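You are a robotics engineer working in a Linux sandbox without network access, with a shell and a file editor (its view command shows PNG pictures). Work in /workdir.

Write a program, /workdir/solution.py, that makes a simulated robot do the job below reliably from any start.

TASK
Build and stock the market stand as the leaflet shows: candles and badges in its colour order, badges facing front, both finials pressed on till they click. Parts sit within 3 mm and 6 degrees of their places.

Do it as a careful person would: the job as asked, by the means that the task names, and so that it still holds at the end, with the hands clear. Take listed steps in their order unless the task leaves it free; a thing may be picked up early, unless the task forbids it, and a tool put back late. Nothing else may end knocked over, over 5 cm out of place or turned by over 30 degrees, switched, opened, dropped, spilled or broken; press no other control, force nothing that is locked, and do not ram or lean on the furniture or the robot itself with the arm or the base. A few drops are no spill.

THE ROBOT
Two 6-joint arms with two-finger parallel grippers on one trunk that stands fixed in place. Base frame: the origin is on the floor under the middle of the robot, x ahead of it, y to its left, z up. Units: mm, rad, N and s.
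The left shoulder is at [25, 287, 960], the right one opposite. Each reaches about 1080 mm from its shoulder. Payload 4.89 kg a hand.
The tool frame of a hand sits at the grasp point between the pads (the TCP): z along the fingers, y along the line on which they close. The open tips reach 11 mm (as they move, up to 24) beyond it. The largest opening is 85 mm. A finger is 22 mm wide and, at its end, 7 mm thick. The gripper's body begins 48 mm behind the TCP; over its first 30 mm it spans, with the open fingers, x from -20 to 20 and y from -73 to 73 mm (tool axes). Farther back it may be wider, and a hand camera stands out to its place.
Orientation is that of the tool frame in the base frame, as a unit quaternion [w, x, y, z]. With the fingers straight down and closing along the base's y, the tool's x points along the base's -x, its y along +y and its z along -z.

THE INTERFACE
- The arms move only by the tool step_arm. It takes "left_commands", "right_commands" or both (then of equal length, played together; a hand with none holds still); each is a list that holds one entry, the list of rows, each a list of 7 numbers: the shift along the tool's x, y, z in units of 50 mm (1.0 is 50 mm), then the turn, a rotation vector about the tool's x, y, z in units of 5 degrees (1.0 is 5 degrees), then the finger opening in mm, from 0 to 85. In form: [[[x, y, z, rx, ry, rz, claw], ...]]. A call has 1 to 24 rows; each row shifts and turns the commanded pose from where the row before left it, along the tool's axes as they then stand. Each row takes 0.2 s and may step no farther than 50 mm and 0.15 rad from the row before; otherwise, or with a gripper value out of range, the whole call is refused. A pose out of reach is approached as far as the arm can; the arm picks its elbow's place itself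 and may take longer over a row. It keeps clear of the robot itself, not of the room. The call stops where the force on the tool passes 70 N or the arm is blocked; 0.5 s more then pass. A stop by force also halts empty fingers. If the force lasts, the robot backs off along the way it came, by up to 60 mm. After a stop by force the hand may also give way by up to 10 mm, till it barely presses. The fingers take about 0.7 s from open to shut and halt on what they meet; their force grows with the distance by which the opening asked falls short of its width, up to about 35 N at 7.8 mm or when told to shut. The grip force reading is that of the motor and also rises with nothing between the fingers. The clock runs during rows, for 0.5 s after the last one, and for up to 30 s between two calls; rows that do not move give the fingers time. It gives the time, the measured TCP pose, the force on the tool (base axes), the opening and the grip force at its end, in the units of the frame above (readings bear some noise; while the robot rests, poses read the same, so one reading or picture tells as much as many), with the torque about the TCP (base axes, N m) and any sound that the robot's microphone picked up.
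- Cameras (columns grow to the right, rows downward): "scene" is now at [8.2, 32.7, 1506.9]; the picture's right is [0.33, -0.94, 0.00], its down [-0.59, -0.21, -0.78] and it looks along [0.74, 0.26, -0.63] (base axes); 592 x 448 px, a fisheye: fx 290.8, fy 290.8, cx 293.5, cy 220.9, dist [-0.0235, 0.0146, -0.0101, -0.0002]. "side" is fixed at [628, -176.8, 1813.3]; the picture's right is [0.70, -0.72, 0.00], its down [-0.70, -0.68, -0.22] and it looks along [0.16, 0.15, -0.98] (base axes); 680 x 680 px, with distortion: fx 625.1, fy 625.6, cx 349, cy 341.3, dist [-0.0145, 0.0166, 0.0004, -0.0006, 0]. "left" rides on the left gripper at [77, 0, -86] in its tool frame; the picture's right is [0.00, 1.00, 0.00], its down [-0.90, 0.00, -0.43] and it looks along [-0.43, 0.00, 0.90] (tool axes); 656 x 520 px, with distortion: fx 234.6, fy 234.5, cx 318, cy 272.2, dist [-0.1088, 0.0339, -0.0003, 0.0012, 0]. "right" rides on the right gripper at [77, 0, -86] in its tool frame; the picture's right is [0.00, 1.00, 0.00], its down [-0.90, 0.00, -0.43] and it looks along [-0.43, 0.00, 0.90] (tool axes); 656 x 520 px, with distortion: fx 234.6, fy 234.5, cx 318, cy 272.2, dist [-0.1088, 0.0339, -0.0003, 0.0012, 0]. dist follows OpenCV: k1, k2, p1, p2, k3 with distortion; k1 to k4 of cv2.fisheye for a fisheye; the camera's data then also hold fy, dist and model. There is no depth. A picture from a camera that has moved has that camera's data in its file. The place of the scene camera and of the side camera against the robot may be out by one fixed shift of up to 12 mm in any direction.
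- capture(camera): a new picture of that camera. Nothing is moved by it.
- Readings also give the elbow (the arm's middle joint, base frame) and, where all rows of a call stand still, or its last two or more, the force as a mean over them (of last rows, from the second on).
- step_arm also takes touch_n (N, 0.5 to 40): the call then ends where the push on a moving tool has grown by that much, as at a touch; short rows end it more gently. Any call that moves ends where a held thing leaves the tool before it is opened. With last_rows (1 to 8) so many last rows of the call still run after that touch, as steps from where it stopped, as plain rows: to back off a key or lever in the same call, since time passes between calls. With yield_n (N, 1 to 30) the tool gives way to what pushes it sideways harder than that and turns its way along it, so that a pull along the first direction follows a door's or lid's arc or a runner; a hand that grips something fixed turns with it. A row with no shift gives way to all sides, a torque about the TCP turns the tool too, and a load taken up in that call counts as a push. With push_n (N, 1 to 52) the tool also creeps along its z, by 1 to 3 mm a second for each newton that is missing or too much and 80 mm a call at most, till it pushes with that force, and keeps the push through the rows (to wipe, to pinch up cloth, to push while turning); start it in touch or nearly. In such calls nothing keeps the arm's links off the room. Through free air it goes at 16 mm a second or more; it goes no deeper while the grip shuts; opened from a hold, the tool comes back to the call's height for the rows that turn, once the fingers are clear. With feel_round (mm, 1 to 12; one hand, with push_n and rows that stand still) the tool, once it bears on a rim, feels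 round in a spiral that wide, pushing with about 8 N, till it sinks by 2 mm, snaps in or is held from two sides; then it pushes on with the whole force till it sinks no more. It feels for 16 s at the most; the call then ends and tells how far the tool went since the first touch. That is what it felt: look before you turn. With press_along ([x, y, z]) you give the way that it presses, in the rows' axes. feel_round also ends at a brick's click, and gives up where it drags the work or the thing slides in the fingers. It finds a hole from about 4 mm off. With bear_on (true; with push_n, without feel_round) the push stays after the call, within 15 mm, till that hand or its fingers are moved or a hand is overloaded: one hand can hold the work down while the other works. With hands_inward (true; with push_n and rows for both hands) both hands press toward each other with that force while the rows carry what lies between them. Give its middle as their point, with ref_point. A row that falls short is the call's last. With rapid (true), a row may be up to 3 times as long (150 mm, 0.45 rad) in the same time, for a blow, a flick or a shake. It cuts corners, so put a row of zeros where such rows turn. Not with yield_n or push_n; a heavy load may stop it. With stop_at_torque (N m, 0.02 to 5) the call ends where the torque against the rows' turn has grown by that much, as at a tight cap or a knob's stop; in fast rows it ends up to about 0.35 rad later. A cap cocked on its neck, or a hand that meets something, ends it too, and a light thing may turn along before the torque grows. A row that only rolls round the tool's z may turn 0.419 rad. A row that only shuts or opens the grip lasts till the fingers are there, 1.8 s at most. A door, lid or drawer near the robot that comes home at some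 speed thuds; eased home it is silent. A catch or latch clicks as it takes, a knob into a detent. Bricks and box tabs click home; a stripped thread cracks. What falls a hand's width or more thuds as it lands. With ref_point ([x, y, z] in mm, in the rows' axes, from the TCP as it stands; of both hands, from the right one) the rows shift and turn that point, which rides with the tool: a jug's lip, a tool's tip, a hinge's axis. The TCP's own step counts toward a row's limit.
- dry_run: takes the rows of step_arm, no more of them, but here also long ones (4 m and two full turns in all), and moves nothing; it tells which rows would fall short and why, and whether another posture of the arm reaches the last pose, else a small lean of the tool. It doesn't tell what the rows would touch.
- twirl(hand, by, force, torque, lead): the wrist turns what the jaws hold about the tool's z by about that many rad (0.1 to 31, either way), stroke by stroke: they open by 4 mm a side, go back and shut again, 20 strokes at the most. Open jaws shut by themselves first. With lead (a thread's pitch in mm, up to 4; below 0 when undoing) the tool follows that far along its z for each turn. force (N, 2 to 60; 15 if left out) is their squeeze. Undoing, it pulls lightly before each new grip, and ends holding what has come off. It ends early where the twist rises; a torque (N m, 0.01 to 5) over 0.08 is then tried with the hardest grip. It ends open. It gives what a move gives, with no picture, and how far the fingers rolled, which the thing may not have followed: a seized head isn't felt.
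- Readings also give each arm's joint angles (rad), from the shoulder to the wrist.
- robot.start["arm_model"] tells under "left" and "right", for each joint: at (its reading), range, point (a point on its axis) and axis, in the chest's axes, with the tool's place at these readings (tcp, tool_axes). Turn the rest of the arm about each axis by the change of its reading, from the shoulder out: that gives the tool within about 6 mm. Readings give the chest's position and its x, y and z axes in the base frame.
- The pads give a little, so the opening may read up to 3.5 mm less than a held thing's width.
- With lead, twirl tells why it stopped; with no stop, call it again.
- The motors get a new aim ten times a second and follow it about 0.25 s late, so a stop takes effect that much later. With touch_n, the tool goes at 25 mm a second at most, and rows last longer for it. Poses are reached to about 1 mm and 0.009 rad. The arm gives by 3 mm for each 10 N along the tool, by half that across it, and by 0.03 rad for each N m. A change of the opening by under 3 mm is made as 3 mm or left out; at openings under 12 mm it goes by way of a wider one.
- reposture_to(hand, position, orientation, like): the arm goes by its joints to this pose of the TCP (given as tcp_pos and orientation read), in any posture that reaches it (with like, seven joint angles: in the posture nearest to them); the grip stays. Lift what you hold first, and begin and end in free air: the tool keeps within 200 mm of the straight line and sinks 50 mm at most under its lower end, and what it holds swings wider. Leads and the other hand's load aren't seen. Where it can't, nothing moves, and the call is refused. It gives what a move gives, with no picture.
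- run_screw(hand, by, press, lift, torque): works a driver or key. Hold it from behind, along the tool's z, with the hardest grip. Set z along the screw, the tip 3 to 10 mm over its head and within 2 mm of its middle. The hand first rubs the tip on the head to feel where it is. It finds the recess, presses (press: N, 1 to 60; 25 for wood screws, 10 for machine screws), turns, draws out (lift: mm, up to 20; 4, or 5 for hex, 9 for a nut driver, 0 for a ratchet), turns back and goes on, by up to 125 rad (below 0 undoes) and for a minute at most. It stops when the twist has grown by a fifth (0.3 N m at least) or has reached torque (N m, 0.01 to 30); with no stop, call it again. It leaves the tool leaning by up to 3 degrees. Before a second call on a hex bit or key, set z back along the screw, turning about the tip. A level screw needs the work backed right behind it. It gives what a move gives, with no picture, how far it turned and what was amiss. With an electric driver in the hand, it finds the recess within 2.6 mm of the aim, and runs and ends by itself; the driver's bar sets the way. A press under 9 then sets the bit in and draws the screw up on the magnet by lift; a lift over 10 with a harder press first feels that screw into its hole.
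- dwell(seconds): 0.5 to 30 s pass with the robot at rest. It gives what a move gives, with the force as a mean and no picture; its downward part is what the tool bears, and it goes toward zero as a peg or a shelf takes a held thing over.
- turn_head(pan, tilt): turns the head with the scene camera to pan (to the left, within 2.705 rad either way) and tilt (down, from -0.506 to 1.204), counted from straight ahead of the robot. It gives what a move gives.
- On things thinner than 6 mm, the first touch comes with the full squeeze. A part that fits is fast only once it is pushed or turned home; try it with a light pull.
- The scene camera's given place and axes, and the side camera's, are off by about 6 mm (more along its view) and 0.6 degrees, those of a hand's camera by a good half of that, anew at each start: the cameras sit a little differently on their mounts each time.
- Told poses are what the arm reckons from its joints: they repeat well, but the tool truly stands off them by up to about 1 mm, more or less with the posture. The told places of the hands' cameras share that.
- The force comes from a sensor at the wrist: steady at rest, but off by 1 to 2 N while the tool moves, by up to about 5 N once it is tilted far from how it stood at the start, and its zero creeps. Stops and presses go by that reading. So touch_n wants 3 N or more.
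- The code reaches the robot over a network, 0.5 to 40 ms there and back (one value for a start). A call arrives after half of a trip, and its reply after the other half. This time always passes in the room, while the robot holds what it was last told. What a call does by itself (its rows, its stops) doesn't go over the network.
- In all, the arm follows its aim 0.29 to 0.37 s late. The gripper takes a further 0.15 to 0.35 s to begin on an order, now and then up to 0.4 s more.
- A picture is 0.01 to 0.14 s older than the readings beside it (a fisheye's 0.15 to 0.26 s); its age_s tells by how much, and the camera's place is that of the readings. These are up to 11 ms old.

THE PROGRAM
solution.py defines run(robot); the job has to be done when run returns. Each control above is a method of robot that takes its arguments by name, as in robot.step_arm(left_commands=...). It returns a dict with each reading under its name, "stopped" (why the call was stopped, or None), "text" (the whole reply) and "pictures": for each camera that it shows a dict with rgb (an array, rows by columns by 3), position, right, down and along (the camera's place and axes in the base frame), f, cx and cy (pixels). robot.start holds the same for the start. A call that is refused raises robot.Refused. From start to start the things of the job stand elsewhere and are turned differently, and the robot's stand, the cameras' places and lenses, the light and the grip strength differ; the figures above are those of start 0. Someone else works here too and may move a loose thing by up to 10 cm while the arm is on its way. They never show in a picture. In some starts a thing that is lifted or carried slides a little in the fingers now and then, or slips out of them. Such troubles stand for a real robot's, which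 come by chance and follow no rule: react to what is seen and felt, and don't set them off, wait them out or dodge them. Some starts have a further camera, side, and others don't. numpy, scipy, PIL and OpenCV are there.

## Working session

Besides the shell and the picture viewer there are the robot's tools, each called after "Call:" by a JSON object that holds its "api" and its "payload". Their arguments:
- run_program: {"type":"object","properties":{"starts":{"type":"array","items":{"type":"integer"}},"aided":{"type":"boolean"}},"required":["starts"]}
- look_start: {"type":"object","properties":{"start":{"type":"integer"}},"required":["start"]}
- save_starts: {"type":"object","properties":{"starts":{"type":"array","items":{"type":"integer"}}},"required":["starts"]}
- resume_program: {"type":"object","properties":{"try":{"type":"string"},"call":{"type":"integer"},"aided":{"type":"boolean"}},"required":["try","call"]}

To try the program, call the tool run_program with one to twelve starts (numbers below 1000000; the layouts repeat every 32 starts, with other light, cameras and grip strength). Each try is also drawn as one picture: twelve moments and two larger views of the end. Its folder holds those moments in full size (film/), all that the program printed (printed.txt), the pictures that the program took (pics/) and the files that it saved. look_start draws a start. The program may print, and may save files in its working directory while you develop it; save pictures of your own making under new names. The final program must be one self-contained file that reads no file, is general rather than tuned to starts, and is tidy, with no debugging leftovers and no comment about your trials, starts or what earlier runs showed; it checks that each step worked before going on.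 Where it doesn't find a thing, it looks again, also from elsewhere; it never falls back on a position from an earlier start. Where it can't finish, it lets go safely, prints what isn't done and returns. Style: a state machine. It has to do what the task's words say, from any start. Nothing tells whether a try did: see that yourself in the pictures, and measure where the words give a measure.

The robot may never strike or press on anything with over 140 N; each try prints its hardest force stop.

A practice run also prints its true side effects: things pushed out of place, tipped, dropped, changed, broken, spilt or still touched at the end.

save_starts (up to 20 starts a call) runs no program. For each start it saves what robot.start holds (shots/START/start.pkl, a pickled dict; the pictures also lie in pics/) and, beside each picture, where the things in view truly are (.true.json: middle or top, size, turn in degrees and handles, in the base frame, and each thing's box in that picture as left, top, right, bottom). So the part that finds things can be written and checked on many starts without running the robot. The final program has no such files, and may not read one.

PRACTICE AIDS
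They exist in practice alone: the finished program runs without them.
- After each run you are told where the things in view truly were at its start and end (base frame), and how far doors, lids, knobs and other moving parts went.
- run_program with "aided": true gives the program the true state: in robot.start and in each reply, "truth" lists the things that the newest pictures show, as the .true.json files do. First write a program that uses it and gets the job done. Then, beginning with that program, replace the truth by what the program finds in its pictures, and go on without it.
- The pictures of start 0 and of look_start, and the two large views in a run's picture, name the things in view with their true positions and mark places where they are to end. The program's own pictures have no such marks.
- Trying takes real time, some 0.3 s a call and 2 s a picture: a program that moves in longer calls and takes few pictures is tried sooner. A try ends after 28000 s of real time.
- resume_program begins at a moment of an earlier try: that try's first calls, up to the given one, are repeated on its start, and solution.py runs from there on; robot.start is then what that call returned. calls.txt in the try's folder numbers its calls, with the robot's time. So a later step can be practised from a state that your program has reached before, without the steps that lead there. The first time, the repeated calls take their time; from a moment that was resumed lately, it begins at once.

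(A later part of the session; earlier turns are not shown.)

```bash
cd /workdir; cat src/e_arm.py src/f_plan.py
```

```text
# ---------------------------------------------------------------------------
# The arms
# ---------------------------------------------------------------------------

DOWN = turn(EY, 180)            # the tool with its fingers down and its camera on the robot's side
ARM_LENGTH = 817.0              # upper arm and forearm
WRIST_LINK, TOOL_LENGTH = 100.0, 242.0
MAX_STRETCH = ARM_LENGTH - 9.0
MAX_ROLL, MAX_LEAN = 168.0, 70.0
STIFFNESS = 3.3                 # N for each mm that the arm gives
PAD_MIDDLE = np.array([0, 0, 12.0])
WRIST_BOX = np.array([[0, 0, 0, 55, 55, 55]], float)


class Trouble(Exception):
    """A step did not work out."""


def tool_pose(position, yaw=0.0, tilt=0.0, cant=0.0):
    """Tilt swings the fingers away from the camera's side; cant swings them along the closing line."""
    return pose(position) @ turn(EZ, yaw) @ turn((cant, -tilt, 0), 1) @ DOWN


def tool_angles(T):
    upright = T @ DOWN
    swing = unit(np.cross(EZ, upright[:3, 2])) * lean_of(upright)
    yaw = yaw_of(turn(swing, -1) @ upright)
    cant, pitch, _ = carry(turn(EZ, -yaw), swing)
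    return np.array([yaw, -pitch, cant])


def way_out(T):
    """The way along which the open fingers leave a part at the tool pose T: as nearly up as may be."""
    up = EZ - T[2, 1] * T[:3, 1]
    return unit(up) if np.linalg.norm(up) > 0.7 else -T[:3, 2]


class Hand:
    """One arm with its gripper and camera."""

    def __init__(self, robot, name):
        self.robot, self.name = robot, name
        self.sign = 1.0 if name == "left" else -1.0
        start, model = robot.start, robot.start["arm_model"][name]
        points = np.array(model["point"], float)
        self.shoulder = points[0] + start["chest position"]
        self.offset = float((points[5] - points[0]) @ np.array(model["axis"][1]))
        u, _, vt = np.linalg.svd(np.array(model["tool_axes"], float).T)
        self.told_mount = inverse(pose(start[name + "_tcp_pos"], u @ vt)) @ camera_pose(start["pictures"][name])
        self.mount, self.gain = self.told_mount.copy(), np.ones(3, np.float32)
        self.claw, self.load, self.skew, self.sounds = 85.0, None, np.eye(4), ""
        self.note(start)
        self.free_force = self.force        # the last reading with nothing touched

    def note(self, reply):
        w, x, y, z = reply[self.name + "_orientation"]
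        self.tool = pose(reply[self.name + "_tcp_pos"], Rotation.from_quat([x, y, z, w]).as_matrix()) @ self.skew
        self.force = np.array(reply[self.name + "_force"], float)
        self.opening = float(reply[self.name + "_opening"])
        self.stopped = reply.get("stopped")
        self.sounds += reply.get("heard") or ""

    def posture(self, T):
        """Stretch of the arm, roll of the last joint, and the places of the wrist's joints, for tool poses."""
        x, z = T[..., :3, 0], T[..., :3, 2]
        wrist = T[..., :3, 3] - TOOL_LENGTH * z
        dx, dy = wrist[..., 0] - self.shoulder[0], wrist[..., 1] - self.shoulder[1]
        heading = np.arctan2(dy, dx) - np.arcsin(np.clip(self.offset / np.hypot(dx, dy), -1, 1))
        across = np.stack([-np.sin(heading), np.cos(heading), 0 * heading], -1)
        link = unit(np.cross(z, across))
        knuckle = wrist - WRIST_LINK * link
        forearm_end = knuckle - self.offset * across
        roll = np.degrees(np.arctan2((np.cross(link, x) * z).sum(-1), -(link * x).sum(-1)))
        return np.linalg.norm(forearm_end - self.shoulder, axis=-1), roll, (knuckle, forearm_end)

    def strain(self, T):
        """How awkward tool poses are for the arm; endless where it cannot reach them."""
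        stretch, roll, (knuckle, forearm_end) = self.posture(T)
        lean = np.degrees(np.arccos(np.clip(-T[..., 2, 2], -1, 1)))
        sideways = np.abs((unit(knuckle - forearm_end) * T[..., :3, 2]).sum(-1))
        cost = (np.maximum(stretch - 750, 0) / 45) ** 2 + (np.maximum(np.abs(roll) - 135, 0) / 25) ** 2
        cost = cost + (roll / 250) ** 2 + (np.maximum(lean - 48, 0) / 12) ** 2
        fits = (stretch <= MAX_STRETCH) & (np.abs(roll) <= MAX_ROLL) & (lean <= MAX_LEAN) & (sideways < 0.88)
        return np.where(fits, cost, np.inf)

    def within_reach(self, T):
        """The pose, drawn level toward the shoulder as far as is needed to reach it."""
        for _ in range(8):
            excess = self.posture(T)[0] - MAX_STRETCH
            if excess <= 0:
                break
            T = pose(unit((self.shoulder - T[:3, 3]) * (1, 1, 0)) * (excess + 1.0)) @ T
        return T

    def solids(self, T, opening):
        wrist = [(pose(point), WRIST_BOX) for point in self.posture(T)[2]]
        return [(T, np.vstack([finger_boxes(opening), HAND_BODY]))] + wrist

    def line(self, A, B, step=45.0):
        """Poses from A to B, turning the way round that the last joint allows."""
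        first, last = tool_angles(A), tool_angles(B)
        wanted = self.posture(B)[1] - self.posture(A)[1]
        change = last - first
        change[0] -= 360 * np.round((change[0] - wanted) / 360)
        count = int(max(1, np.ceil(distance(A, B) / step), np.ceil(np.abs(change).sum() / 8.0)))
        poses = [tool_pose(A[:3, 3] + s * (B[:3, 3] - A[:3, 3]), *(first + s * change))
                 for s in np.arange(1, count + 1) / count]
        return [self.within_reach(T) for T in poses[:-1]] + [B]

    def follow(self, poses, **options):
        """Go through the poses; False where the move was stopped."""
        rows, last = [], self.tool
        for T in poses:
            twist = twist_between(last, T)
            count = int(max(1, np.ceil(np.linalg.norm(twist[:3]) / 49), np.ceil(np.linalg.norm(twist[3:]) / 0.145)))
            for i in range(count):
                along = spin(twist[3:] * i / count).T @ twist[:3]
                rows.append([*along / count / 50, *np.degrees(twist[3:]) / count / 5])
            last = T
        for chunk in np.array_split(np.array(rows), -(-len(rows) // 24)):
            self.send(chunk, **options)
            if self.stopped:
                return False
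        return True

    def send(self, rows, **options):
        commands = [[[float(v) for v in row] + [float(self.claw)] for row in rows]]
        self.note(self.robot.step_arm(**{self.name + "_commands": commands}, **options))
        if self.load and (self.opening < 1.0 or "left the tool" in (self.stopped or "")):
            self.let_go()
            raise Trouble("the part slipped out of the fingers")

    def go(self, T, step=45.0, **options):
        return self.follow(self.line(self.tool, T, step), **options)

    def glide(self, offset, step=45.0, **options):
        """Shift the tool without turning it."""
        count = int(np.ceil(max(np.linalg.norm(offset), 0.1) / step))
        return self.follow([pose(np.array(offset) * (i + 1) / count) @ self.tool for i in range(count)], **options)

    def rise(self, height, step=45.0, **options):
        return self.glide((self.within_reach(shift(z=height) @ self.tool) - self.tool)[:3, 3], step, **options)

    def press(self, force, **options):
        """Push straight down."""
        self.send(np.zeros((3, 6)), push_n=force, press_along=[float(v) for v in -self.tool[2, :3]], **options)

    def bears(self):
        """Whether something under the hand has stopped it or holds it up."""
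        return bool(self.stopped) or self.force[2] > self.free_force[2] + 2.2

    def grip(self, opening):
        self.claw = opening
        self.send(np.zeros((1, 6)))

    def take(self, thing, held):
        """From now on the thing rides with the tool, at the pose held, and slides about the pads if at all."""
        closing = np.abs(held[1, :3])
        thing.lay(held, np.r_[1.5 - 1.1 * closing, 0.4 + 1.6 * closing])
        self.load, thing.holder, thing.home = thing, self, held
        thing.pivot = carry(inverse(held), PAD_MIDDLE)

    def let_go(self):
        self.load.lay(self.load.world())
        self.load = None

    def look(self):
        return View(self, self.robot.capture(camera=self.name)["pictures"][self.name], self.opening)

    def trust(self, view):
        """Take the tool to be where a fitted view, just taken, has it."""
        self.skew = inverse(view.told_tool) @ view.tool
        self.tool = view.tool


# ---------------------------------------------------------------------------
# Planning: clearance, grips and routes
# ---------------------------------------------------------------------------

FAR = 30.0                      # wider gaps count as this wide
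TILTS = (-20, -10, 0, 8, 16, 24, 32, 40, 48)
PAD_WIDTH = 22.0
SAG = 30.0                      # how far a part may slide down in the fingers unseen


def box_set(solids):
    """Middles, axes and half sizes, in the base frame, of all the boxes of some solids."""
    return (np.vstack([carry(T, boxes[:, :3]) for T, boxes in solids]),
            np.vstack([np.broadcast_to(T[:3, :3].T, (len(boxes), 3, 3)) for T, boxes in solids]),
            np.vstack([boxes[:, 3:] for _, boxes in solids]))


def obstacles_of(things, but=None, table=True):
    return box_set([TABLE] * table + [thing.solid() for thing in things if thing is not but])


def gaps(solids, obstacles):
    """For each box of the obstacles, the gap to the nearest box of the solids; below 0 where they overlap."""
    (middle_a, axes_a, half_a), (middle_b, axes_b, half_b) = box_set(solids), obstacles
    apart = middle_b[None] - middle_a[:, None]
    outside = np.maximum(np.abs(np.einsum("jkl,ijl->ijk", axes_b, apart)) - half_b, 0)
    i, j = np.nonzero(np.linalg.norm(outside, axis=2) - np.linalg.norm(half_a, axis=1)[:, None] < FAR)
    crossed = np.cross(axes_a[i][:, :, None], axes_b[j][:, None]).reshape(-1, 9, 3)
    ways = unit(np.concatenate([axes_a[i], axes_b[j], crossed + 1e-6 * EZ], 1))
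    room = (np.abs(ways @ apart[i, j, :, None]) - np.abs(ways @ axes_a[i].transpose(0, 2, 1)) @ half_a[i, :, None]
            - np.abs(ways @ axes_b[j].transpose(0, 2, 1)) @ half_b[j, :, None])
    result = np.full(len(middle_b), FAR)
    np.minimum.at(result, j, room.max((1, 2), initial=-np.inf))
    return result


class Grip:
    """The tool's pose in a part's axes, the width between the pads, and what speaks against it."""

    def __init__(self, T, width, cost, slack, grounded=False):
        self.pose, self.width, self.opening, self.cost = T, width, width + slack, cost
        self.grounded = grounded        # the finger tips have to scrape what the part lies on

    def squared(self, held):
        """A part's pose in the tool once the pads have squared and centred it."""
        swing = pose(axes=spin(np.cross(held[:3, :3] @ self.pose[:3, 1], EY)))
        square = pose(PAD_MIDDLE) @ swing @ pose(-PAD_MIDDLE) @ held
        return shift(y=-(square @ self.pose)[1, 3]) @ square


class Handling:
    """How a kind of part is held and seated.

    A hold is a pose in the part's axes, at the lowest height of the finger tips, with the height
    over it where the pads should bear, and a cost. The part looks the same after each of its
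    turns. It may land on ledges at some heights over its seat; the first is the rim, on which
    it rests squarely when shifted by beside. The hand is clear of it once it has risen by clear.
    """

    def __init__(self, kind, holds, width, turns, ledges, beside, clear, slacks=(9,), tilts=TILTS):
        self.kind, self.ledges, self.beside, self.clear = kind, ledges, beside, clear
        self.turns = np.array([turn(EZ, 360.0 * i / turns) for i in range(turns)])
        self.grips, body = [], box_set([(np.eye(4), SHAPES[kind].boxes)])
        for (hold, bearing, cost), tilt, flip in itertools.product(holds, tilts, (0, 180) if turns == 1 else (0,)):
            T = hold @ turn(EZ, flip) @ self.over_hold(width, bearing, tilt)
            cost += ((tilt - 8) / (24 if tilt > 8 else 18)) ** 2
            if gaps([(T, HAND_BODY)], body).min() > 3:
                self.grips += [Grip(T, width, cost + 2 * (slacks[0] - slack), slack) for slack in slacks]

    @staticmethod
    def over_hold(width, bearing, tilt):
        """The tool's pose over a hold, with the pads' lowest corner level with it and their middle over it."""
        t, tip = np.radians(max(abs(tilt), 0.01)), finger_reach(width)
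        behind = bearing * np.tan(t)
        ahead = min(bearing / np.tan(t), PAD_WIDTH / np.cos(t) - behind)
        along = (behind - ahead) / 2 - tip * np.sin(t) + PAD_WIDTH / 2 * np.cos(t)
        return tool_pose((np.sign(tilt) * along, 0, tip * np.cos(t) + PAD_WIDTH / 2 * np.sin(t)), 0, tilt)

    def grips_at(self, T):
        """The grips on a part at the pose T: the usual ones where it stands upright, else pinches from above."""
        if lean_of(T) < 6:
            return self.grips
        grips, up, body = [], T[2, :3], box_set([(np.eye(4), SHAPES[self.kind].boxes)])
        for point, axis, width, bearings, cost in PINCHES[self.kind]:
            if abs(up @ axis) > 0.7:
                continue
            over = unit(up - (up @ axis) * axis)
            hold = pose(point, np.c_[np.cross(axis, over), axis, over])
            for bearing, tilt, flip in itertools.product(bearings, range(-72, 49, 8), (0, 180)):
                tool = hold @ shift(z=-bearing) @ turn(EZ, flip) @ self.over_hold(width, bearing, tilt)
                grounded = bearing < 1          # then only the pads' corners get a hold, so the tool has to tilt
                awkward = cost + 5 / (bearing + 1) + (tilt / 60) ** 2 + (grounded and abs(tilt) < 12)
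                fits = gaps([(tool, np.vstack([finger_boxes(width + 2), HAND_BODY]))], body).min() > 0.3
                if fits and (tilt or not grounded):
                    grips.append(Grip(tool, width, awkward, 10.0, grounded))
        return grips

    def strains(self, hand, T, grip):
        """The tool's poses for a grip on each turn of a part at T, and their strain there and on the way up."""
        tools = T @ self.turns @ grip
        return tools, np.maximum(hand.strain(tools), hand.strain(shift(z=self.clear) @ tools))


def holds_along(floor, bearing):
    return [(shift(x, 0, floor), bearing, (x / 45) ** 2) for x in (0, -25, 25, -50, 50, -75, 75)]


HANDLING = {handling.kind: handling for handling in (
    Handling("base", [(shift(x, 0, 14.5) @ turn(EZ, 90), 2.5, 0) for x in (-140, 140)], 20, 1, (), None, 25,
             slacks=(3,), tilts=(0,)),
    Handling("side", [(shift(10, 0, 42), 15, 0), (shift(30, 0, 56), 15, 0.8), (shift(-24, 0, 22), 15, 1.2)],
             9, 1, (12,), (0, 5.5), 66),
    Handling("candle shelf", holds_along(1.5, 6), 54, 2, (16,), (5, 0), 35),
    Handling("badge shelf", holds_along(1.5, 6), 54, 2, (16,), (5, 0), 35),
    Handling("badge", [(shift(0, -2, 21), 9, 0)], 6, 1, (9,), (0, 3.5), 45, slacks=(9, 5.5)),
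    Handling("candle", [(shift(z=55), 12, 0)], 22, 24, (48,), (0, 4.5), 60),
    Handling("post", [(shift(z=60), 13, 0), (shift(z=68), 9, 0.5)], 14, 24, (11,), (0, 4.5), 72),
    Handling("sign", holds_along(14, 11), 16, 2, (46, 37), (0, 4.5), 58),
< truncated lines 294-298 >
... part can be pinched: point, closing line, width, heights of the point over the finger tips, cost.
PINCHES = {
    "side": [((10, 0, 57), EY, 9, (15,), 0), ((30, 0, 71), EY, 9, (15, 8), 0), ((-30, 0, 42), EY, 9, (15,), 0.5),
             ((30, 0, 70), EX, 60, (3, 8), 0), ((30, 0, 93), EX, 26, (3, 6), 1), ((-30, 0, 57), EX, 26, (3, 6), 2)],
    "candle shelf": [((x, 0, 6), EY, 54, (4.5, 2.5), abs(x) / 45) for x in (0, -40, 40)],
    "badge shelf": [((x, 0, 6), EY, 54, (4.5, 2.5), abs(x) / 45) for x in (0, -40, 40)],
    "badge": [((0, -2, 30), EY, 6, (8,), 0), ((0, 0, 28), EZ, 56, (3.5, 0.1), 4)]
             + [((0, 0, z), EX, 36, (3.5, 0.1), 2 + abs(z - 30) / 8) for z in (30, 20, 40)],
    "candle": [((0, 0, z), EY, 22, (9, 5), 0) for z in (68, 62)],
    "post": [((0, 0, z), EY, 14, (5.5, 3.5), 0) for z in (72, 55)] + [((0, 0, 100), EY, 8, (10, 4), 2)],
    "sign": [((x, 0, 22), EY, 16, (10, 5), abs(x) / 45) for x in (0, -40, 40)]
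            + [((x, 0, 18), EZ, 36, (6.5,), abs(x) / 45) for x in (0, -40, 40)],
    "finial": [((0, 0, 8), EY, 20, (7, 4), 0), ((0, 0, 9.75), EZ, 19.5, (6, 3), 1)],
}


def crowding(hand, tool, opening, obstacles):
    """A cost for what stands near the hand at a pose; endless where it would touch."""
    gap = gaps(hand.solids(tool, opening), obstacles)
    return ((np.maximum(8 - gap, 0) / 5) ** 2).sum() if gap.min() > 0.5 else np.inf


def roomiest(hand, tools, costs, opening, obstacles):
    """The cost and the index of the best of some tool poses, with their crowding counted in."""
    best = (np.inf, 0)
    for i in np.argsort(costs):
        if costs[i] >= best[0]:
            break
        best = min(best, (costs[i] + crowding(hand, tools[i], opening, obstacles), i))
    return best


class Plan:
    """Which hand takes a part with which grip, and with which of its turns it takes and seats it."""

    def __init__(self, cost, part, hand, grip, pick_turn=np.eye(4), seat_turn=np.eye(4)):
        self.cost, self.part, self.hand, self.grip = cost, part, hand, grip
        self.pick_turn, self.seat_turn, self.clear = pick_turn, seat_turn, HANDLING[part.kind].clear


def plan_move(part, start, seat, hands, things):
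    """The best plan that brings a part from the pose start to the pose seat, or None."""
    handling, options, best = HANDLING[part.kind], [], None
    grips = handling.grips_at(start)
    poses = np.array([grip.pose for grip in grips]).reshape(-1, 1, 4, 4)
    for hand in hands:
        ends = [handling.strains(hand, T, poses) for T in (start, seat)]
        least = np.array([grip.cost for grip in grips]) + sum(strains.min(1) for _, strains in ends)
        options += [(least[i], hand, grips[i], [(tools[i], strains[i]) for tools, strains in ends])
                    for i in np.nonzero(np.isfinite(least))[0]]
    obstacles = obstacles_of(things, but=part)
    for least, hand, grip, ends in sorted(options, key=lambda option: option[0]):
        if least >= (best.cost if best else np.inf):
            break
        cost_a, a = roomiest(hand, *ends[0], grip.opening, obstacles)
        cost_b, b = roomiest(hand, *ends[1], grip.opening, obstacles) if cost_a < np.inf else (np.inf, 0)
        if grip.cost + cost_a + cost_b < (best.cost if best else np.inf):
            best = Plan(grip.cost + cost_a + cost_b, part, hand, grip, handling.turns[a], handling.turns[b])
    return best


def resting_poses(part, stances, near, things, room_at):
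    """Poses for laying a part on the free table in one of the stances, the nearest places first."""
    spots = level_grid((660, 900), (-460, 461), 40.0, TABLE_Z).reshape(-1, 3)
    obstacles, taken = obstacles_of(things, but=part, table=False), []
    for spot in spots[np.argsort(np.linalg.norm(spots - near, axis=1))]:
        if room_at(spot) < 40 or any(np.linalg.norm(spot - other) < 100 for other in taken):
            continue
        for stance in stances:
            corners = carry(stance, part.shape.corners)
            T = pose(spot - (*carry(stance, part.shape.middle)[:2], corners[:, 2].min())) @ stance
            if room_at(carry(T, part.shape.corners)).min() > 15 and gaps([(T, part.shape.boxes)], obstacles).min() > 25:
                taken.append(spot)
                yield T


def plan_turn_over(part, seats, hands, things, room_at):
    """A plan and a goal for laying a fallen part down afresh, so that it can be taken to one of the seats."""
    flat, rolled = (turn(EX, -90), turn(EX, 90)), (turn(EY, 90),)
    lying = {"side": flat, "badge": flat, "post": rolled, "candle": rolled, "finial": rolled}.get(part.kind, ())
    lying += () if part.kind in ("side", "badge", "post") else (np.eye(4),)
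    stances = [turn(EZ, yaw) @ stance for yaw in range(0, 360, 30) for stance in lying]
    options = []
    for goal in itertools.islice(resting_poses(part, stances, (720, 0, TABLE_Z), things, room_at), 120):
        plan = plan_move(part, part.world(), goal, hands, things)
        onward = [plan_move(part, goal, seat, hands, things) for seat in seats] if plan else []
        if any(onward):
            options.append((plan.cost + 2 * min(each.cost for each in onward if each), plan, goal))
        if len(options) == 8:
            break
    return min(options, key=lambda option: option[0], default=(0, None, None))[1:]


def fingers_at(point, yaw, tilt):
    """The tool's pose with the middle of the shut fingers' tips at a point."""
    return tool_pose(point, yaw, tilt) @ shift(z=-finger_reach(0))


def plan_press(part, hands, things):
    """The hand and the pose with which the shut fingers rest on top of a part."""
    boxes, obstacles = part.shape.boxes, obstacles_of(things, but=part)
    top = carry(part.world(), max(boxes[:, :3] + boxes[:, 3:] * EZ, key=lambda point: point[2]))
    yaws, tilts = np.array(list(itertools.product(range(-180, 180, 15), range(0, 40, 5)))).T
    tools = np.array([fingers_at(top, yaw, tilt) for yaw, tilt in zip(yaws, tilts)])
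    options = {hand: roomiest(hand, tools, hand.strain(shift(z=12) @ tools) + (tilts / 6) ** 2, 0, obstacles)
               for hand in hands}
    hand = min(options, key=options.get)
    if options[hand][0] == np.inf:
        raise Trouble("no hand reaches the top of the part")
    return hand, tools[options[hand][1]]


def ways_clear(part, hands, obstacles, area):
    """For each level way along which a hemmed-in part is free to go, the cost of its best shift and that shift."""
    (T, boxes), (middles, axes, halves), handling = part.solid(), obstacles, HANDLING[part.kind]
    rising = middles[:, 2] + (np.abs(axes[..., 2]) * halves).sum(1) > floor_of(part) + 4
    grips = handling.grips_at(T)[::3]
    tools = T @ np.array([grip.pose for grip in grips]).reshape(-1, 4, 4)
    for way in compass(16):
        rooms, options = [], []
        for drag in np.arange(0, 73, 6.0)[:, None] * way:
            rooms.append(gaps([(pose(drag) @ T, boxes)], obstacles)[rising])
            on_table = all(low + 50 < at < high - 50 for at, (low, high) in zip(part.middle() + drag, area))
            if (rooms[-1] < np.minimum(rooms[0], 0) - 2).any() or (len(rooms) > 1 and not on_table):
                break
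            if len(rooms) > 2:
                options.append((((FAR - rooms[-1]) ** 2).sum() / 200 + np.linalg.norm(drag) / 40, drag))
        if options:
            cost, drag = min(options, key=lambda option: option[0])
            picks = [grip.cost + strain + crowding(hand, tool, grip.opening, obstacles) for hand in hands
                     for grip, tool, strain in zip(grips, pose(drag) @ tools, hand.strain(pose(drag) @ tools))
                     if strain < np.inf]
            yield cost + min(picks + [30]), drag


def plan_nudge(part, hands, things, area, whim):
    """How the shut fingers push a hemmed-in part clear, or roll it by its top: hand, pose, further sinking and shift.

    The larger the whim, the more the choice of the way is left to chance.
    """
    obstacles, body = obstacles_of(things, but=part), box_set([part.solid()])
    chance, foot = np.random.default_rng(whim), (*part.middle()[:2], floor_of(part) + 2.8)
    ways = [(cost + 3 * whim * chance.random(), drag) for cost, drag in ways_clear(part, hands, obstacles, area)]
    for _, drag in sorted(ways, key=lambda option: option[0]):
        heading, options = np.degrees(np.arctan2(drag[1], drag[0])), []
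        modes = [(-unit(drag), 0)] + [(EZ, 9)] * bool(part.shape.rounds)
        for yaw, tilt, (back, sinking) in itertools.product(range(0, 360, 45), range(-45, 46, 15), modes):
            T = shift(z=PAD_WIDTH / 2 * np.sin(np.radians(abs(tilt)))) @ fingers_at(foot, heading + yaw, tilt)
            while gaps([(pose(-2 * back) @ T, finger_boxes(0))], body).min() < 0.5:
                T = pose(2 * back) @ T
            path = np.array([shift(z=25) @ T] + [pose(share * drag) @ T for share in (0, 0.5, 1)])
            for hand in hands:
                cost = hand.strain(path).max() + (tilt / 30) ** 2 + yaw % 90 / 15 + sinking
                if cost < np.inf:
                    cost += max(crowding(hand, tool, 0, obstacles) for tool in path)
                options += [(cost, hand, T, sinking, drag)] * bool(cost < np.inf)
        if options:
            return min(options, key=lambda option: option[0])[1:]
    return None


def effort(bases, demands, hands, things):
    """For each of some poses of the base, what it costs to bring the demanded parts to their places on it."""
    total = np.zeros(len(bases))
    for part, place in demands:
        handling, least = HANDLING[part.kind], np.full(len(bases), 8.0)
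        obstacles = obstacles_of(things, but=part)
        for hand, grip in itertools.product(hands, handling.grips):
            pick = roomiest(hand, *handling.strains(hand, part.world(), grip.pose), grip.opening, obstacles)[0]
            if np.isfinite(pick):
                seat = handling.strains(hand, (bases @ place)[:, None], grip.pose)[1].min(1)
                least = np.minimum(least, grip.cost + pick + seat)
        total += least + least ** 2 / 3
    return total


def slide_path(A, B):
    """Poses of a thing that slides on the table from A to B."""
    change = (yaw_of(B) - yaw_of(A) + 180) % 360 - 180
    steps = np.linspace(0, 1, 2 + int(distance(A, B) / 10 + abs(change) / 3))
    return np.array([pose(s * (B[:3, 3] - A[:3, 3])) @ A @ turn(EZ, s * change) for s in steps])


def wrench_on(path, end):
    """How hard the table's friction twists the grip at x = end along a slide, as a share of the most it can."""
    spread = 140.0              # of the friction round the middle of the base
    x, y, _, _, _, yaw = np.array([twist_between(A, B) for A, B in zip(path, path[1:])]).T
    twist = np.abs(spread ** 2 * yaw - end * y) / np.sqrt(x ** 2 + y ** 2 + (spread * yaw) ** 2 + 1e-9)
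    return twist.max() / np.hypot(spread, end)


def plan_slide(base, demands, hands, things, room_at):
    """A plan and a goal for drawing the base to where the work is easiest; None where it is best left."""
    here, handling = base.world(), HANDLING["base"]
    rim = np.c_[base.shape.rows[:, :3], np.ones(len(base.shape.rows))][::3]

    def room(poses):
        return room_at((poses @ rim.T).transpose(0, 2, 1)).min(1)

    moves = np.array(list(itertools.product(range(-240, 41, 20), range(-140, 141, 20), range(-120, 121, 10))), float)
    goals = np.array([shift(x, y) @ here @ turn(EZ, yaw) for x, y, yaw in moves])
    moves, goals = moves[room(goals) > 6], goals[room(goals) > 6]
    efforts = effort(np.r_[[here], goals], demands, hands, things)
    best, least = None, efforts[0]
    costs = (efforts[1:] + np.maximum(24 - room(goals), 0) / 12
             + 4.0 + np.hypot(*moves[:, :2].T) / 120 + np.abs(moves[:, 2]) / 50)
    obstacles = obstacles_of([thing for thing in things if base not in thing.lineage()])
    for i in np.argsort(costs):
        if costs[i] >= least:
            break
        path = slide_path(here, goals[i])
        squeeze = (np.maximum(4 - room(path).min(), 0) / 8) ** 2
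        wrench = {end: 5 * wrench_on(path, 140 * end) ** 4 for end in (-1, 1)}
        for hand, grip in itertools.product(hands, handling.grips):
            cost = grip.cost + costs[i] + squeeze + wrench[np.sign(grip.pose[0, 3])]
            cost += handling.strains(hand, path[:, None], grip.pose)[1].max()
            if cost < least:
                cost += max(crowding(hand, T @ grip.pose, grip.opening, obstacles) for T in path[::2])
                if cost < least:
                    best, least = (Plan(cost, base, hand, grip), goals[i]), cost
    return best


def is_clear(hand, T, obstacles):
    """Whether the hand and its load keep well clear of the obstacles with the tool at T."""
    load = [(shift(z=-sag) @ T @ hand.load.pose, hand.load.shape.boxes) for sag in (0, SAG - 17) if hand.load]
    return gaps(hand.solids(T, max(hand.opening, hand.claw)) + load, obstacles).min() > 16


def route(hand, goal, things):
    """Poses up, across and down to the goal, as low as keeps the hand and its load well clear."""
    obstacles = obstacles_of(things, but=hand.load)
    for z in np.arange(max(hand.tool[2, 3], goal[2, 3]), 1200, 15):
        up, over = hand.within_reach(at_height(hand.tool, z)), hand.within_reach(at_height(goal, z))
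        if all(is_clear(hand, T, obstacles) for T in [over, up] + hand.line(up, over, 15)):
            return up, over, goal
    raise Trouble("there is no free way for the hand")


def is_at(part, T):
    return distance(T, part.world()) < 3 and min(angle(T @ other, part.world()) for other in HANDLING[part.kind].turns) < 9


def floor_of(part):
    return carry(part.world(), part.shape.corners)[:, 2].min()


def rest(part, things):
    """Take a loose part to rest on the table, or on a thing under it, where it very nearly does so."""
    part.pose = levelled(part, part.pose)
    middle, floor = part.middle(), floor_of(part)
    under = [thing for thing in things if thing is not part
             and hidden(middle, np.array([(*middle[:2], floor - 3)]), [thing.solid()], 0, 0)[0]]
    lift = min((z - floor for z in [TABLE_Z] + [top_of([thing]) for thing in under]), key=abs)
    if abs(lift) < 3 and np.abs(part.pose[2, :3]).max() > 0.9999:
        part.pose = shift(z=lift) @ part.pose


def top_of(things):
    return max(carry(thing.world(), thing.shape.corners)[:, 2].max() for thing in things)


def likeliest_spot(misses):
    """Where to try a part next, as an offset from where its seat seems to be, after it missed at these.

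    The camera is less sure along its line of sight, which is x, than across it.
    """
    spots = level_grid((-4, 4.1), (-4, 4.1), 0.25, 0.0)[..., :2]
    far = (spots ** 2 * (0.65, 1.3)).sum(-1)
    belief = np.exp(-far / 1.3) + 0.08 * np.exp(-far / 6.0)
    for miss in misses:
        belief *= 1 - 0.9 * np.exp(-(((spots - miss) ** 2).sum(-1) / 0.5) ** 2)
    return spots.reshape(-1, 2)[cv2.GaussianBlur(belief, (0, 0), 2.0).argmax()]
```

```bash
cd /workdir; sed -n 1,380p src/g_job.py
```

```text
# ---------------------------------------------------------------------------
# The job
# ---------------------------------------------------------------------------

BADGE_COLOURS = ("orange", "green", "blue", "purple")
CANDLE_COLOURS = ("red", "yellow", "green", "purple")
BADGE_SPOTS = [(-101 + 12 * i, 58.5 - i, 0) for i in ROW]       # on the leaflet, in the picture of the finished stand
CANDLE_SPOTS = [(103.6 + 26.9 * i, 31, 0) for i in ROW]         # and in the one from above

# Poses to look over the table from: position, yaw and tilt.
TOURS = {
    "right": [((860, -290, 1000), 0, 0), ((880, -240, 980), 0, 20), ((900, -20, 950), 0, 45),
              ((870, 10, 1000), 0, 20), ((790, 10, 1000), 0, 0)],
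    "left": [((800, 320, 1000), 0, 0), ((900, 320, 980), 0, 10)],
}
DETOURS = [(0, 0, 0), (-20, 40, 20), (20, -40, 10), (-50, 0, 40)]       # shifts of the tours for further looks
LOOK_HEIGHT = 920.0

MAX_SLIDES, MAX_MISHAPS = 7, 9


class Step:
    """A place on the base or the tray, the part that belongs there, and the steps whose parts carry it."""

    def __init__(self, kind, colour, root, place, supports=()):
        self.kind, self.colour, self.root, self.place, self.supports = kind, colour, root, place, supports
        self.ledges = (TRAY_TOP - place[2, 3],) if root.kind == "tray" else HANDLING[kind].ledges
        self.depth = self.ledges[0]
        self.part, self.proud, self.clicked, self.presses = None, False, False, 0

    def __str__(self):
        return f"{self.colour} {self.kind}"

    def carrier(self):
        if not self.supports:
            return self.root
        return self.supports[0].part if len(self.supports) == 1 else self.supports[0].part.parent

    def seat(self):
        """Where the part has to go, as its supports really stand."""
        if not self.supports:
            return self.root.world() @ self.place
        x, y, z = self.place[:3, 3]
        first, last = self.supports[0], self.supports[-1]
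        xs = (x - 50, x + 50) if first is last else (first.place[0, 3], last.place[0, 3])
        left, right = [carry(support.part.world() @ inverse(support.place), (at, y, z + self.depth))
                       for support, at in zip((first, last), xs)]
        yaw = np.degrees(np.arctan2(*(right - left)[1::-1]))
        return at_height(pose((left + right) / 2), TABLE_Z + z) @ turn(EZ, yaw)


def leaflet_steps(base, badges, candles):
    sides = [Step("side", "brown", base, shift(x, 0, 8) @ turn(EZ, 90)) for x in (-125, 125)]
    lower = Step("candle shelf", "pink", base, shift(0, -30, 56), sides)
    upper = Step("badge shelf", "teal", base, shift(0, 30, 92), sides)
    posts = [Step("post", "amber", base, shift(x, 30, 93), [upper]) for x in (-100, 100)]
    sign = Step("sign", "cream", base, shift(0, 30, 174), posts)
    return (sides + [lower, upper]
            + [Step("badge", colour, base, shift(44 * i, 30, 95), [upper]) for colour, i in zip(badges, ROW)]
            + [Step("candle", colour, base, shift(54 * i, -30, 20), [lower]) for colour, i in zip(candles, ROW)]
            + posts + [sign] + [Step("finial", "red", base, shift(x, 30, 211), [sign]) for x in (-100, 100)])


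class Job:
    """The state machine. Each state is a method that returns the next one; a Trouble leads to recover."""

    def __init__(self, robot):
        self.refused = robot.Refused
        self.hands = [Hand(robot, "left"), Hand(robot, "right")]
        self.left, self.right = self.hands
        self.things, self.parts, self.steps, self.views = [], [], [], []
        self.hand = self.base = self.tray = self.leaflet = self.tray_places = self.room_at = self.area = None
        self.step = self.plan = self.goal = self.lost = None
        self.slides, self.mishaps, self.misses = 0, 0, []

    def run(self):
        state = self.survey
        while state:
            try:
                log("state", state.__name__, quiet=True)  #dev
                state = state()
            except (Trouble, self.refused) as trouble:
                print(f"{self.step or 'at the start'}: {trouble}")
                log("TROUBLE", state.__name__, trouble)  #dev
                state = None if state == self.give_up else self.recover

    # ----- moving -----

    def other_hand(self, hand):
        return self.right if hand is self.left else self.left

    def use(self, hand):
        """Park the other arm, so that this one has the table to itself."""
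        if hand is not self.hand:
            self.park(self.other_hand(hand))
            self.hand = hand

    def park(self, hand):
        self.travel(hand, tool_pose((470, 460 * hand.sign, 1050)))

    def travel(self, hand, goal):
        for T in route(hand, goal, self.things):
            if (distance(T, hand.tool) > 1.5 or angle(T, hand.tool) > 1) and not hand.go(T, 32 if hand.load else 45):
                raise Trouble(f"the {hand.name} arm was stopped: {hand.stopped}")
        if distance(goal, hand.tool) > 8:
            raise Trouble(f"the {hand.name} arm fell short")

    def withdraw(self):
        """Open the fingers and draw them off the part."""
        hand = self.hand
        hand.grip(self.plan.grip.opening)
        goal = hand.within_reach(pose(way_out(hand.tool) * (self.plan.clear + 10)) @ hand.tool)
        hand.glide((goal - hand.tool)[:3, 3], 15)

    def draw_out(self, height):
        """Raise the held part gently out of what it sits in. Where that comes along, set it back: False."""
        hand, start = self.hand, self.hand.tool
        pressed = hand.force[2] - hand.free_force[2]
        if pressed > 3:
            hand.rise(pressed / STIFFNESS)
        for aside in (1, -2, 2, -1):
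            free = hand.rise(start[2, 3] + height - hand.tool[2, 3], 3.5, touch_n=4.5)
            log("draw", round(hand.tool[2, 3] - start[2, 3], 1), hand.force - hand.free_force, quiet=free)  #dev
            if hand.force[2] < hand.free_force[2] - 4.5:
                break
            if free:
                return True
            hand.glide(0.7 * aside * hand.tool[:3, 1])
        hand.glide((start - hand.tool)[:3, 3], 3.0, touch_n=10)
        return False

    # ----- looking -----

    def look_from(self, hand, T):
        """A view from the pose T, or from as little over it as is safe."""
        self.use(hand)
        obstacles = obstacles_of(self.things, but=hand.load)
        tools = [hand.within_reach(shift(z=z) @ T) for z in range(0, 200, 15)]
        self.travel(hand, next((T for T in tools if is_clear(hand, T, obstacles)), tools[-1]))
        return hand.look()

    def tour(self, hand):
        detour = pose(DETOURS[self.mishaps % len(DETOURS)])
        return [self.look_from(hand, detour @ tool_pose(*stop)) for stop in TOURS[hand.name]]

    def circle(self, hand, thing, yaws, height):
        """Views of a thing, from this height or as little more as is safe, with the hand turned by each of the yaws."""
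        views, sample = [], next(view for view in self.views if view.hand is hand)
        obstacles = obstacles_of(self.things, but=hand.load)
        for yaw in yaws:
            for z in np.arange(height, 1130, 30):
                over = at_height(pose(thing.middle()), z) @ turn(EZ, yaw)
                tools = [hand.within_reach(over @ tool_pose((x, y, 0), 0, tilt))
                         for x in (-40, 0, 40) for y in (-50, 0, 50) for tilt in (0, 20)]
                tools = [T for T in tools if hand.strain(T) < np.inf and is_clear(hand, T, obstacles)]
                if tools:
                    views.append(self.look_from(hand, max(tools, key=lambda T: sample.moved_to(T).coverage(thing))))
                    break
        return views

    def step_aside(self):
        """A view from beside where the hand is, which shows the face of what it has just let go."""
        hand, obstacles = self.hand, obstacles_of(self.things)
        tools = [hand.within_reach(shift(z=z) @ hand.tool @ shift(y=y)) for z in (0, 20, 40, 80) for y in (-50, 50)]
        return self.look_from(hand, next((T for T in tools if is_clear(hand, T, obstacles)), hand.tool))

    def find(self, kind, colour, views, z, yaws, spread, play=SETTLED):
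        (score, T), = ColourMap(views).places(SHAPES[kind].marks, shift(z=z), yaws, 1)
        thing = Thing(kind, colour, T, play)
        fit(views, {thing: spread}, self.things, (12, 8, 4, 2))
        log("find", kind, round(score, 2), thing.pose[:3, 3], round(yaw_of(thing.pose), 1), round(lean_of(thing.pose), 1), round(agreement(views, [thing], self.things), 2))  #dev
        if score < 0.4:
            raise Trouble(f"the {kind} is not to be seen")
        self.things.append(thing)
        return thing

    def find_again(self, root):
        """Look at the base or the tray from above, and find it also where it has been moved."""
        before = root.pose  #dev
        views = self.circle(self.hand, root, (0,), 980 + 25 * (self.mishaps % 3))
        if track(views, root, self.things) < 0.8:
            views += self.circle(self.hand, root, (-45, 45), 1020)
            seek_moved(views, root, self.things)
            if track(views, root, self.things) < 0.5:
                raise Trouble(f"the {root.kind} is not to be seen")
        log("again", root.kind, root.pose[:3, 3], round(yaw_of(root.pose), 1), tw(before, root.pose), len(views), round(agreement(views, [root], self.things), 2))  #dev

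    def fill_tray(self, views):
        def add(kind, colour, T):
            part = Thing(kind, colour, T)
            part.seat(self.tray.pose @ T, self.tray)
            self.tray_places[part] = T
            self.parts.append(part)
            self.things.append(part)
            return part

        for x in (35, 90):
            add("side", "brown", shift(x, 70, 4) @ turn(EZ, 90))
        for x in (-90, -30):
            add("post", "amber", shift(x, 115, 5))
        for kind, y, colours in (("badge", -120, BADGE_COLOURS), ("candle", -55, CANDLE_COLOURS)):
            row = [add(kind, None, shift(58 * i, y, 4)) for i in ROW]
            table = [[presence(views, Thing(kind, colour, part.world()), []) for colour in colours] for part in row]
            order, lead = best_order(np.array([table]), colours)
            log(kind, order, round(lead, 2))  #dev
            if lead < 0.1:
                raise Trouble(f"the {kind}s in the tray cannot be told apart")
            for part, colour in zip(row, order):
                part.colour = colour
        on_tray = ColourMap(views, self.things, around(self.tray.pose[:2, 3], 130))
        for score, T in on_tray.places(SHAPES["finial"].marks, shift(z=TABLE_Z + TRAY_TOP), [0], 2):
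            log("finial", round(score, 2), (inverse(self.tray.pose) @ T)[:3, 3])  #dev
            finial = add("finial", "red", inverse(self.tray.pose) @ T)
            finial.home, finial.play = None, UPRIGHT
            del self.tray_places[finial]
            fit(views, {finial: finial.play}, self.things, (8, 4, 2))

    def spot(self):
        """Look at the part that is to be taken, and bring its pose up to date."""
        part, view = self.plan.part, self.hand.look()
        before = part.world()
        agreed = track([view], part.lineage()[-1], self.things)
        log("spot", tw(before, part.world()), round(agreed, 2), edge_count([view], [part], self.things), round(presence([view], part, self.things), 2), quiet=agreed > 0.7 and distance(before, part.world()) < 2.5)  #dev
        if agreed >= 0.5 and not is_missing([view], part, self.things):
            self.hand.trust(view)
        elif lean_of(before) > 6 and not part.parent and agreed > 0.25:
            part.pose = before          # the search saw this fallen part better than one close look does
        else:
            raise Trouble(f"the {part.kind} is not where it was")

    def sight(self):
        """Look at the held part and at its seat, and bring both up to date."""
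        hand, root, view = self.hand, self.step.root, self.hand.look()
        before = hand.load.pose, root.pose  #dev
        track_load([view], hand.load, self.things)
        agreed = track([view], root, self.things)
        log("sight part", tw(before[0], hand.load.pose), edge_count([view], [hand.load], self.things), "root", tw(before[1], root.pose)[[0, 1, 5]], round(agreed, 2))  #dev
        if agreed < 0.5:
            raise Trouble(f"the {root.kind} is not where it was")
        hand.trust(view)
        return view

    # ----- states: getting ready -----

    def survey(self):
        """Find the base, the tray and the leaflet, and learn how the right hand's camera sits."""
        self.things, self.parts, self.tray_places = [], [], {}
        for hand in self.hands:
            hand.claw, hand.mount = 20.0, hand.told_mount
        self.views = views = self.tour(self.right)
        self.base = self.find("base", "wood", views, TABLE_Z, FULL_TURN, ON_TABLE)
        self.tray = self.find("tray", "wood", views, TABLE_Z, FULL_TURN, ON_TABLE)
        self.leaflet = self.find("leaflet", "cream", views[1:3], TABLE_Z, np.arange(-150, -30, 3.0), LEANING)
        views += self.circle(self.right, self.base, (-60, 75), 950)
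        self.calibrate([self.base, self.tray])
        self.fill_tray(views)
        return self.survey_rack

    def calibrate(self, things):
        fit(self.views, dict.fromkeys(things, ON_TABLE), self.things, (10, 6, 3, 2, 2), calibrate=True)
        errors = [outline_errors([view], [thing], self.things) for view in self.views for thing in things]
        log("calibrate", self.base.pose[:3, 3], round(yaw_of(self.base.pose), 2), [round((e < 1.2).mean(), 2) for e in errors if len(e) > 200])  #dev
        if any(np.percentile(each, 35) > 1.2 for each in errors if len(each) > 200):
            raise Trouble("the pictures do not agree with each other")

    def survey_rack(self):
        """Learn how the left hand's camera sits, and find the shelves and the sign."""
        views = self.tour(self.left)
        self.views = self.views + views
        views += self.circle(self.left, self.base, (0, -75, 60), 950)
        self.views += views[len(TOURS["left"]):]
        self.calibrate([self.base])
        for kind, colour in (("candle shelf", "pink"), ("badge shelf", "teal"), ("sign", "cream")):
            self.parts.append(self.find(kind, colour, views, RACK_Z, HALF_TURN, ON_RACK, LOOSE))
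        colours = ColourMap(self.views, self.things)
        self.room_at, self.area = colours.room_around(self.base), colours.table_area()
        log("area", np.array(self.area).ravel())  #dev
        return self.read_leaflet

    def read_leaflet(self):
        (badges, sure_a), (candles, sure_b) = [
            max((read_row(view, self.leaflet, spots, colours) for view in self.views), key=lambda found: found[1])
            for spots, colours in ((BADGE_SPOTS, BADGE_COLOURS), (CANDLE_SPOTS, CANDLE_COLOURS))]
        log("leads", round(sure_a, 2), round(sure_b, 2), badges, candles)  #dev
        if min(sure_a, sure_b) < 0.1:
            raise Trouble("the colours on the leaflet are not clear")
        print(f"The leaflet shows the badges {', '.join(badges)} and the candles {', '.join(candles)}.")
        self.steps, self.mishaps = leaflet_steps(self.base, badges, candles), 0
        return self.make_room

    def parts_for(self, step):
        return [part for part in self.parts
                if (part.kind, part.colour) == (step.kind, step.colour) and self.base not in part.lineage()]

    def make_room(self):
        """Draw the bare base to where the arms reach all its places, if they do so badly where it lies."""
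        demands = [(self.parts_for(step)[0], step.place) for step in self.steps
                   if step.kind in ("side", "badge", "finial") and abs(step.place[0, 3]) > 50]
        found = self.slides < MAX_SLIDES and plan_slide(self.base, demands, self.hands, self.things, self.room_at)
        if not found:
            return self.choose
        self.plan, self.goal = found
        log("slide to", self.goal[:3, 3], round(yaw_of(self.goal)), self.plan.hand.name, round(self.plan.cost, 1))  #dev
        return self.approach

    def slide(self):
        hand, base = self.hand, self.base
        grip = inverse(base.pose) @ hand.tool
        hand.follow([T @ grip for T in slide_path(base.pose, self.goal)[1:]], touch_n=25)
        log("slid", hand.stopped, hand.force, hand.opening, twist_between(self.goal @ grip, hand.tool)[:3])  #dev
        drawn = hand.tool @ inverse(grip)
        base.pose = shift(*drawn[:2, 3], TABLE_Z) @ turn(EZ, yaw_of(drawn))
        self.slides += 1
        self.withdraw()
        self.find_again(base)
        return self.make_room

    # ----- states: taking a part -----

    def stopovers(self, part):
        """Steps that put a part into one of the tray's free places for its kind, either way round."""
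        return [Step(part.kind, part.colour, self.tray, place @ turn(EZ, yaw))
                for other, place in self.tray_places.items() if other.kind == part.kind and other.parent is not self.tray
                for yaw in ((0, 180) if part.kind in ("side", "badge") else (0,))]

    def best_plan(self, parts, steps):
        """The cheapest plan that brings one of the parts to the seat of one of the steps, with that step."""
        plans = [(plan_move(part, part.world(), step.seat(), self.hands, self.things), step)
                 for part in parts for step in steps]
        return min(((plan, step) for plan, step in plans if plan), key=lambda one: one[0].cost, default=(None, self.step))

    def choose(self):
        """Plan the next step. A fallen part may have to go by way of the tray, or be laid down afresh."""
        self.step = step = next((step for step in self.steps if not step.part), None)
        self.plan = self.goal = None
        if not step:
            return self.inspect
        if self.mishaps > MAX_MISHAPS:
            return self.give_up
        self.plan, _ = self.best_plan(self.parts_for(step), [step])
        part = min(self.parts_for(step), key=lambda part: bool(part.parent))
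        if not self.plan:
            stopovers = [other for other in self.stopovers(part)
                         if plan_move(part, other.seat(), step.seat(), self.hands, self.things)]
            self.plan, self.step = self.best_plan([part], stopovers)
        if not self.plan:
            goals = [step.seat()] + [other.seat() for other in stopovers]
            self.plan, self.goal = plan_turn_over(part, goals, self.hands, self.things, self.room_at)
        if not self.plan:
            self.lost = None if part.parent else part
            return self.nudge
        log("==", str(self.step), self.plan.hand.name, tool_angles(self.plan.grip.pose).round(), round(self.plan.cost, 1), self.step.root.kind if self.goal is None else self.goal[:3, 3])  #dev
        return self.approach

    def nudge(self):
        """Push a part that no grip can take clear of what hems it in."""
        found = self.lost and plan_nudge(self.lost, self.hands, self.things, self.area, self.mishaps)
        if found:
            hand, T, sinking, drag = found
            self.use(hand)
            hand.claw = 0.0
            self.travel(hand, hand.within_reach(shift(z=30) @ T))
            if hand.go(shift(z=5) @ T, 5.0, touch_n=4):
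                hand.go(shift(z=-sinking) @ T, 1.5, touch_n=4)
            log("nudge", hand.name, tool_angles(T).round(), drag, sinking, (hand.tool - T)[:3, 3], hand.force)  #dev
            hand.glide(drag, 4.0, touch_n=6)
            self.lost.pose = pose((hand.tool - T)[:3, 3] * (1, 1, 0) / (2 if sinking else 1)) @ self.lost.pose
            hand.glide(-3 * unit(drag))
            hand.rise(30, 10)
        raise Trouble("no grip reaches both the part and its place")

    def grip_pose(self, short=0.0):
        """The tool's pose for the grip, or that far short of it. A part in a seat is taken as the seat has it."""
        part = self.plan.part
        T = (part.world() if part.home is None else part.parent.world() @ part.home) @ self.plan.pick_turn
        return pose(way_out(T @ self.plan.grip.pose) * short) @ T @ self.plan.grip.pose

    def approach(self):
        hand, over = self.plan.hand, self.grip_pose(self.plan.clear)
        self.use(hand)
```

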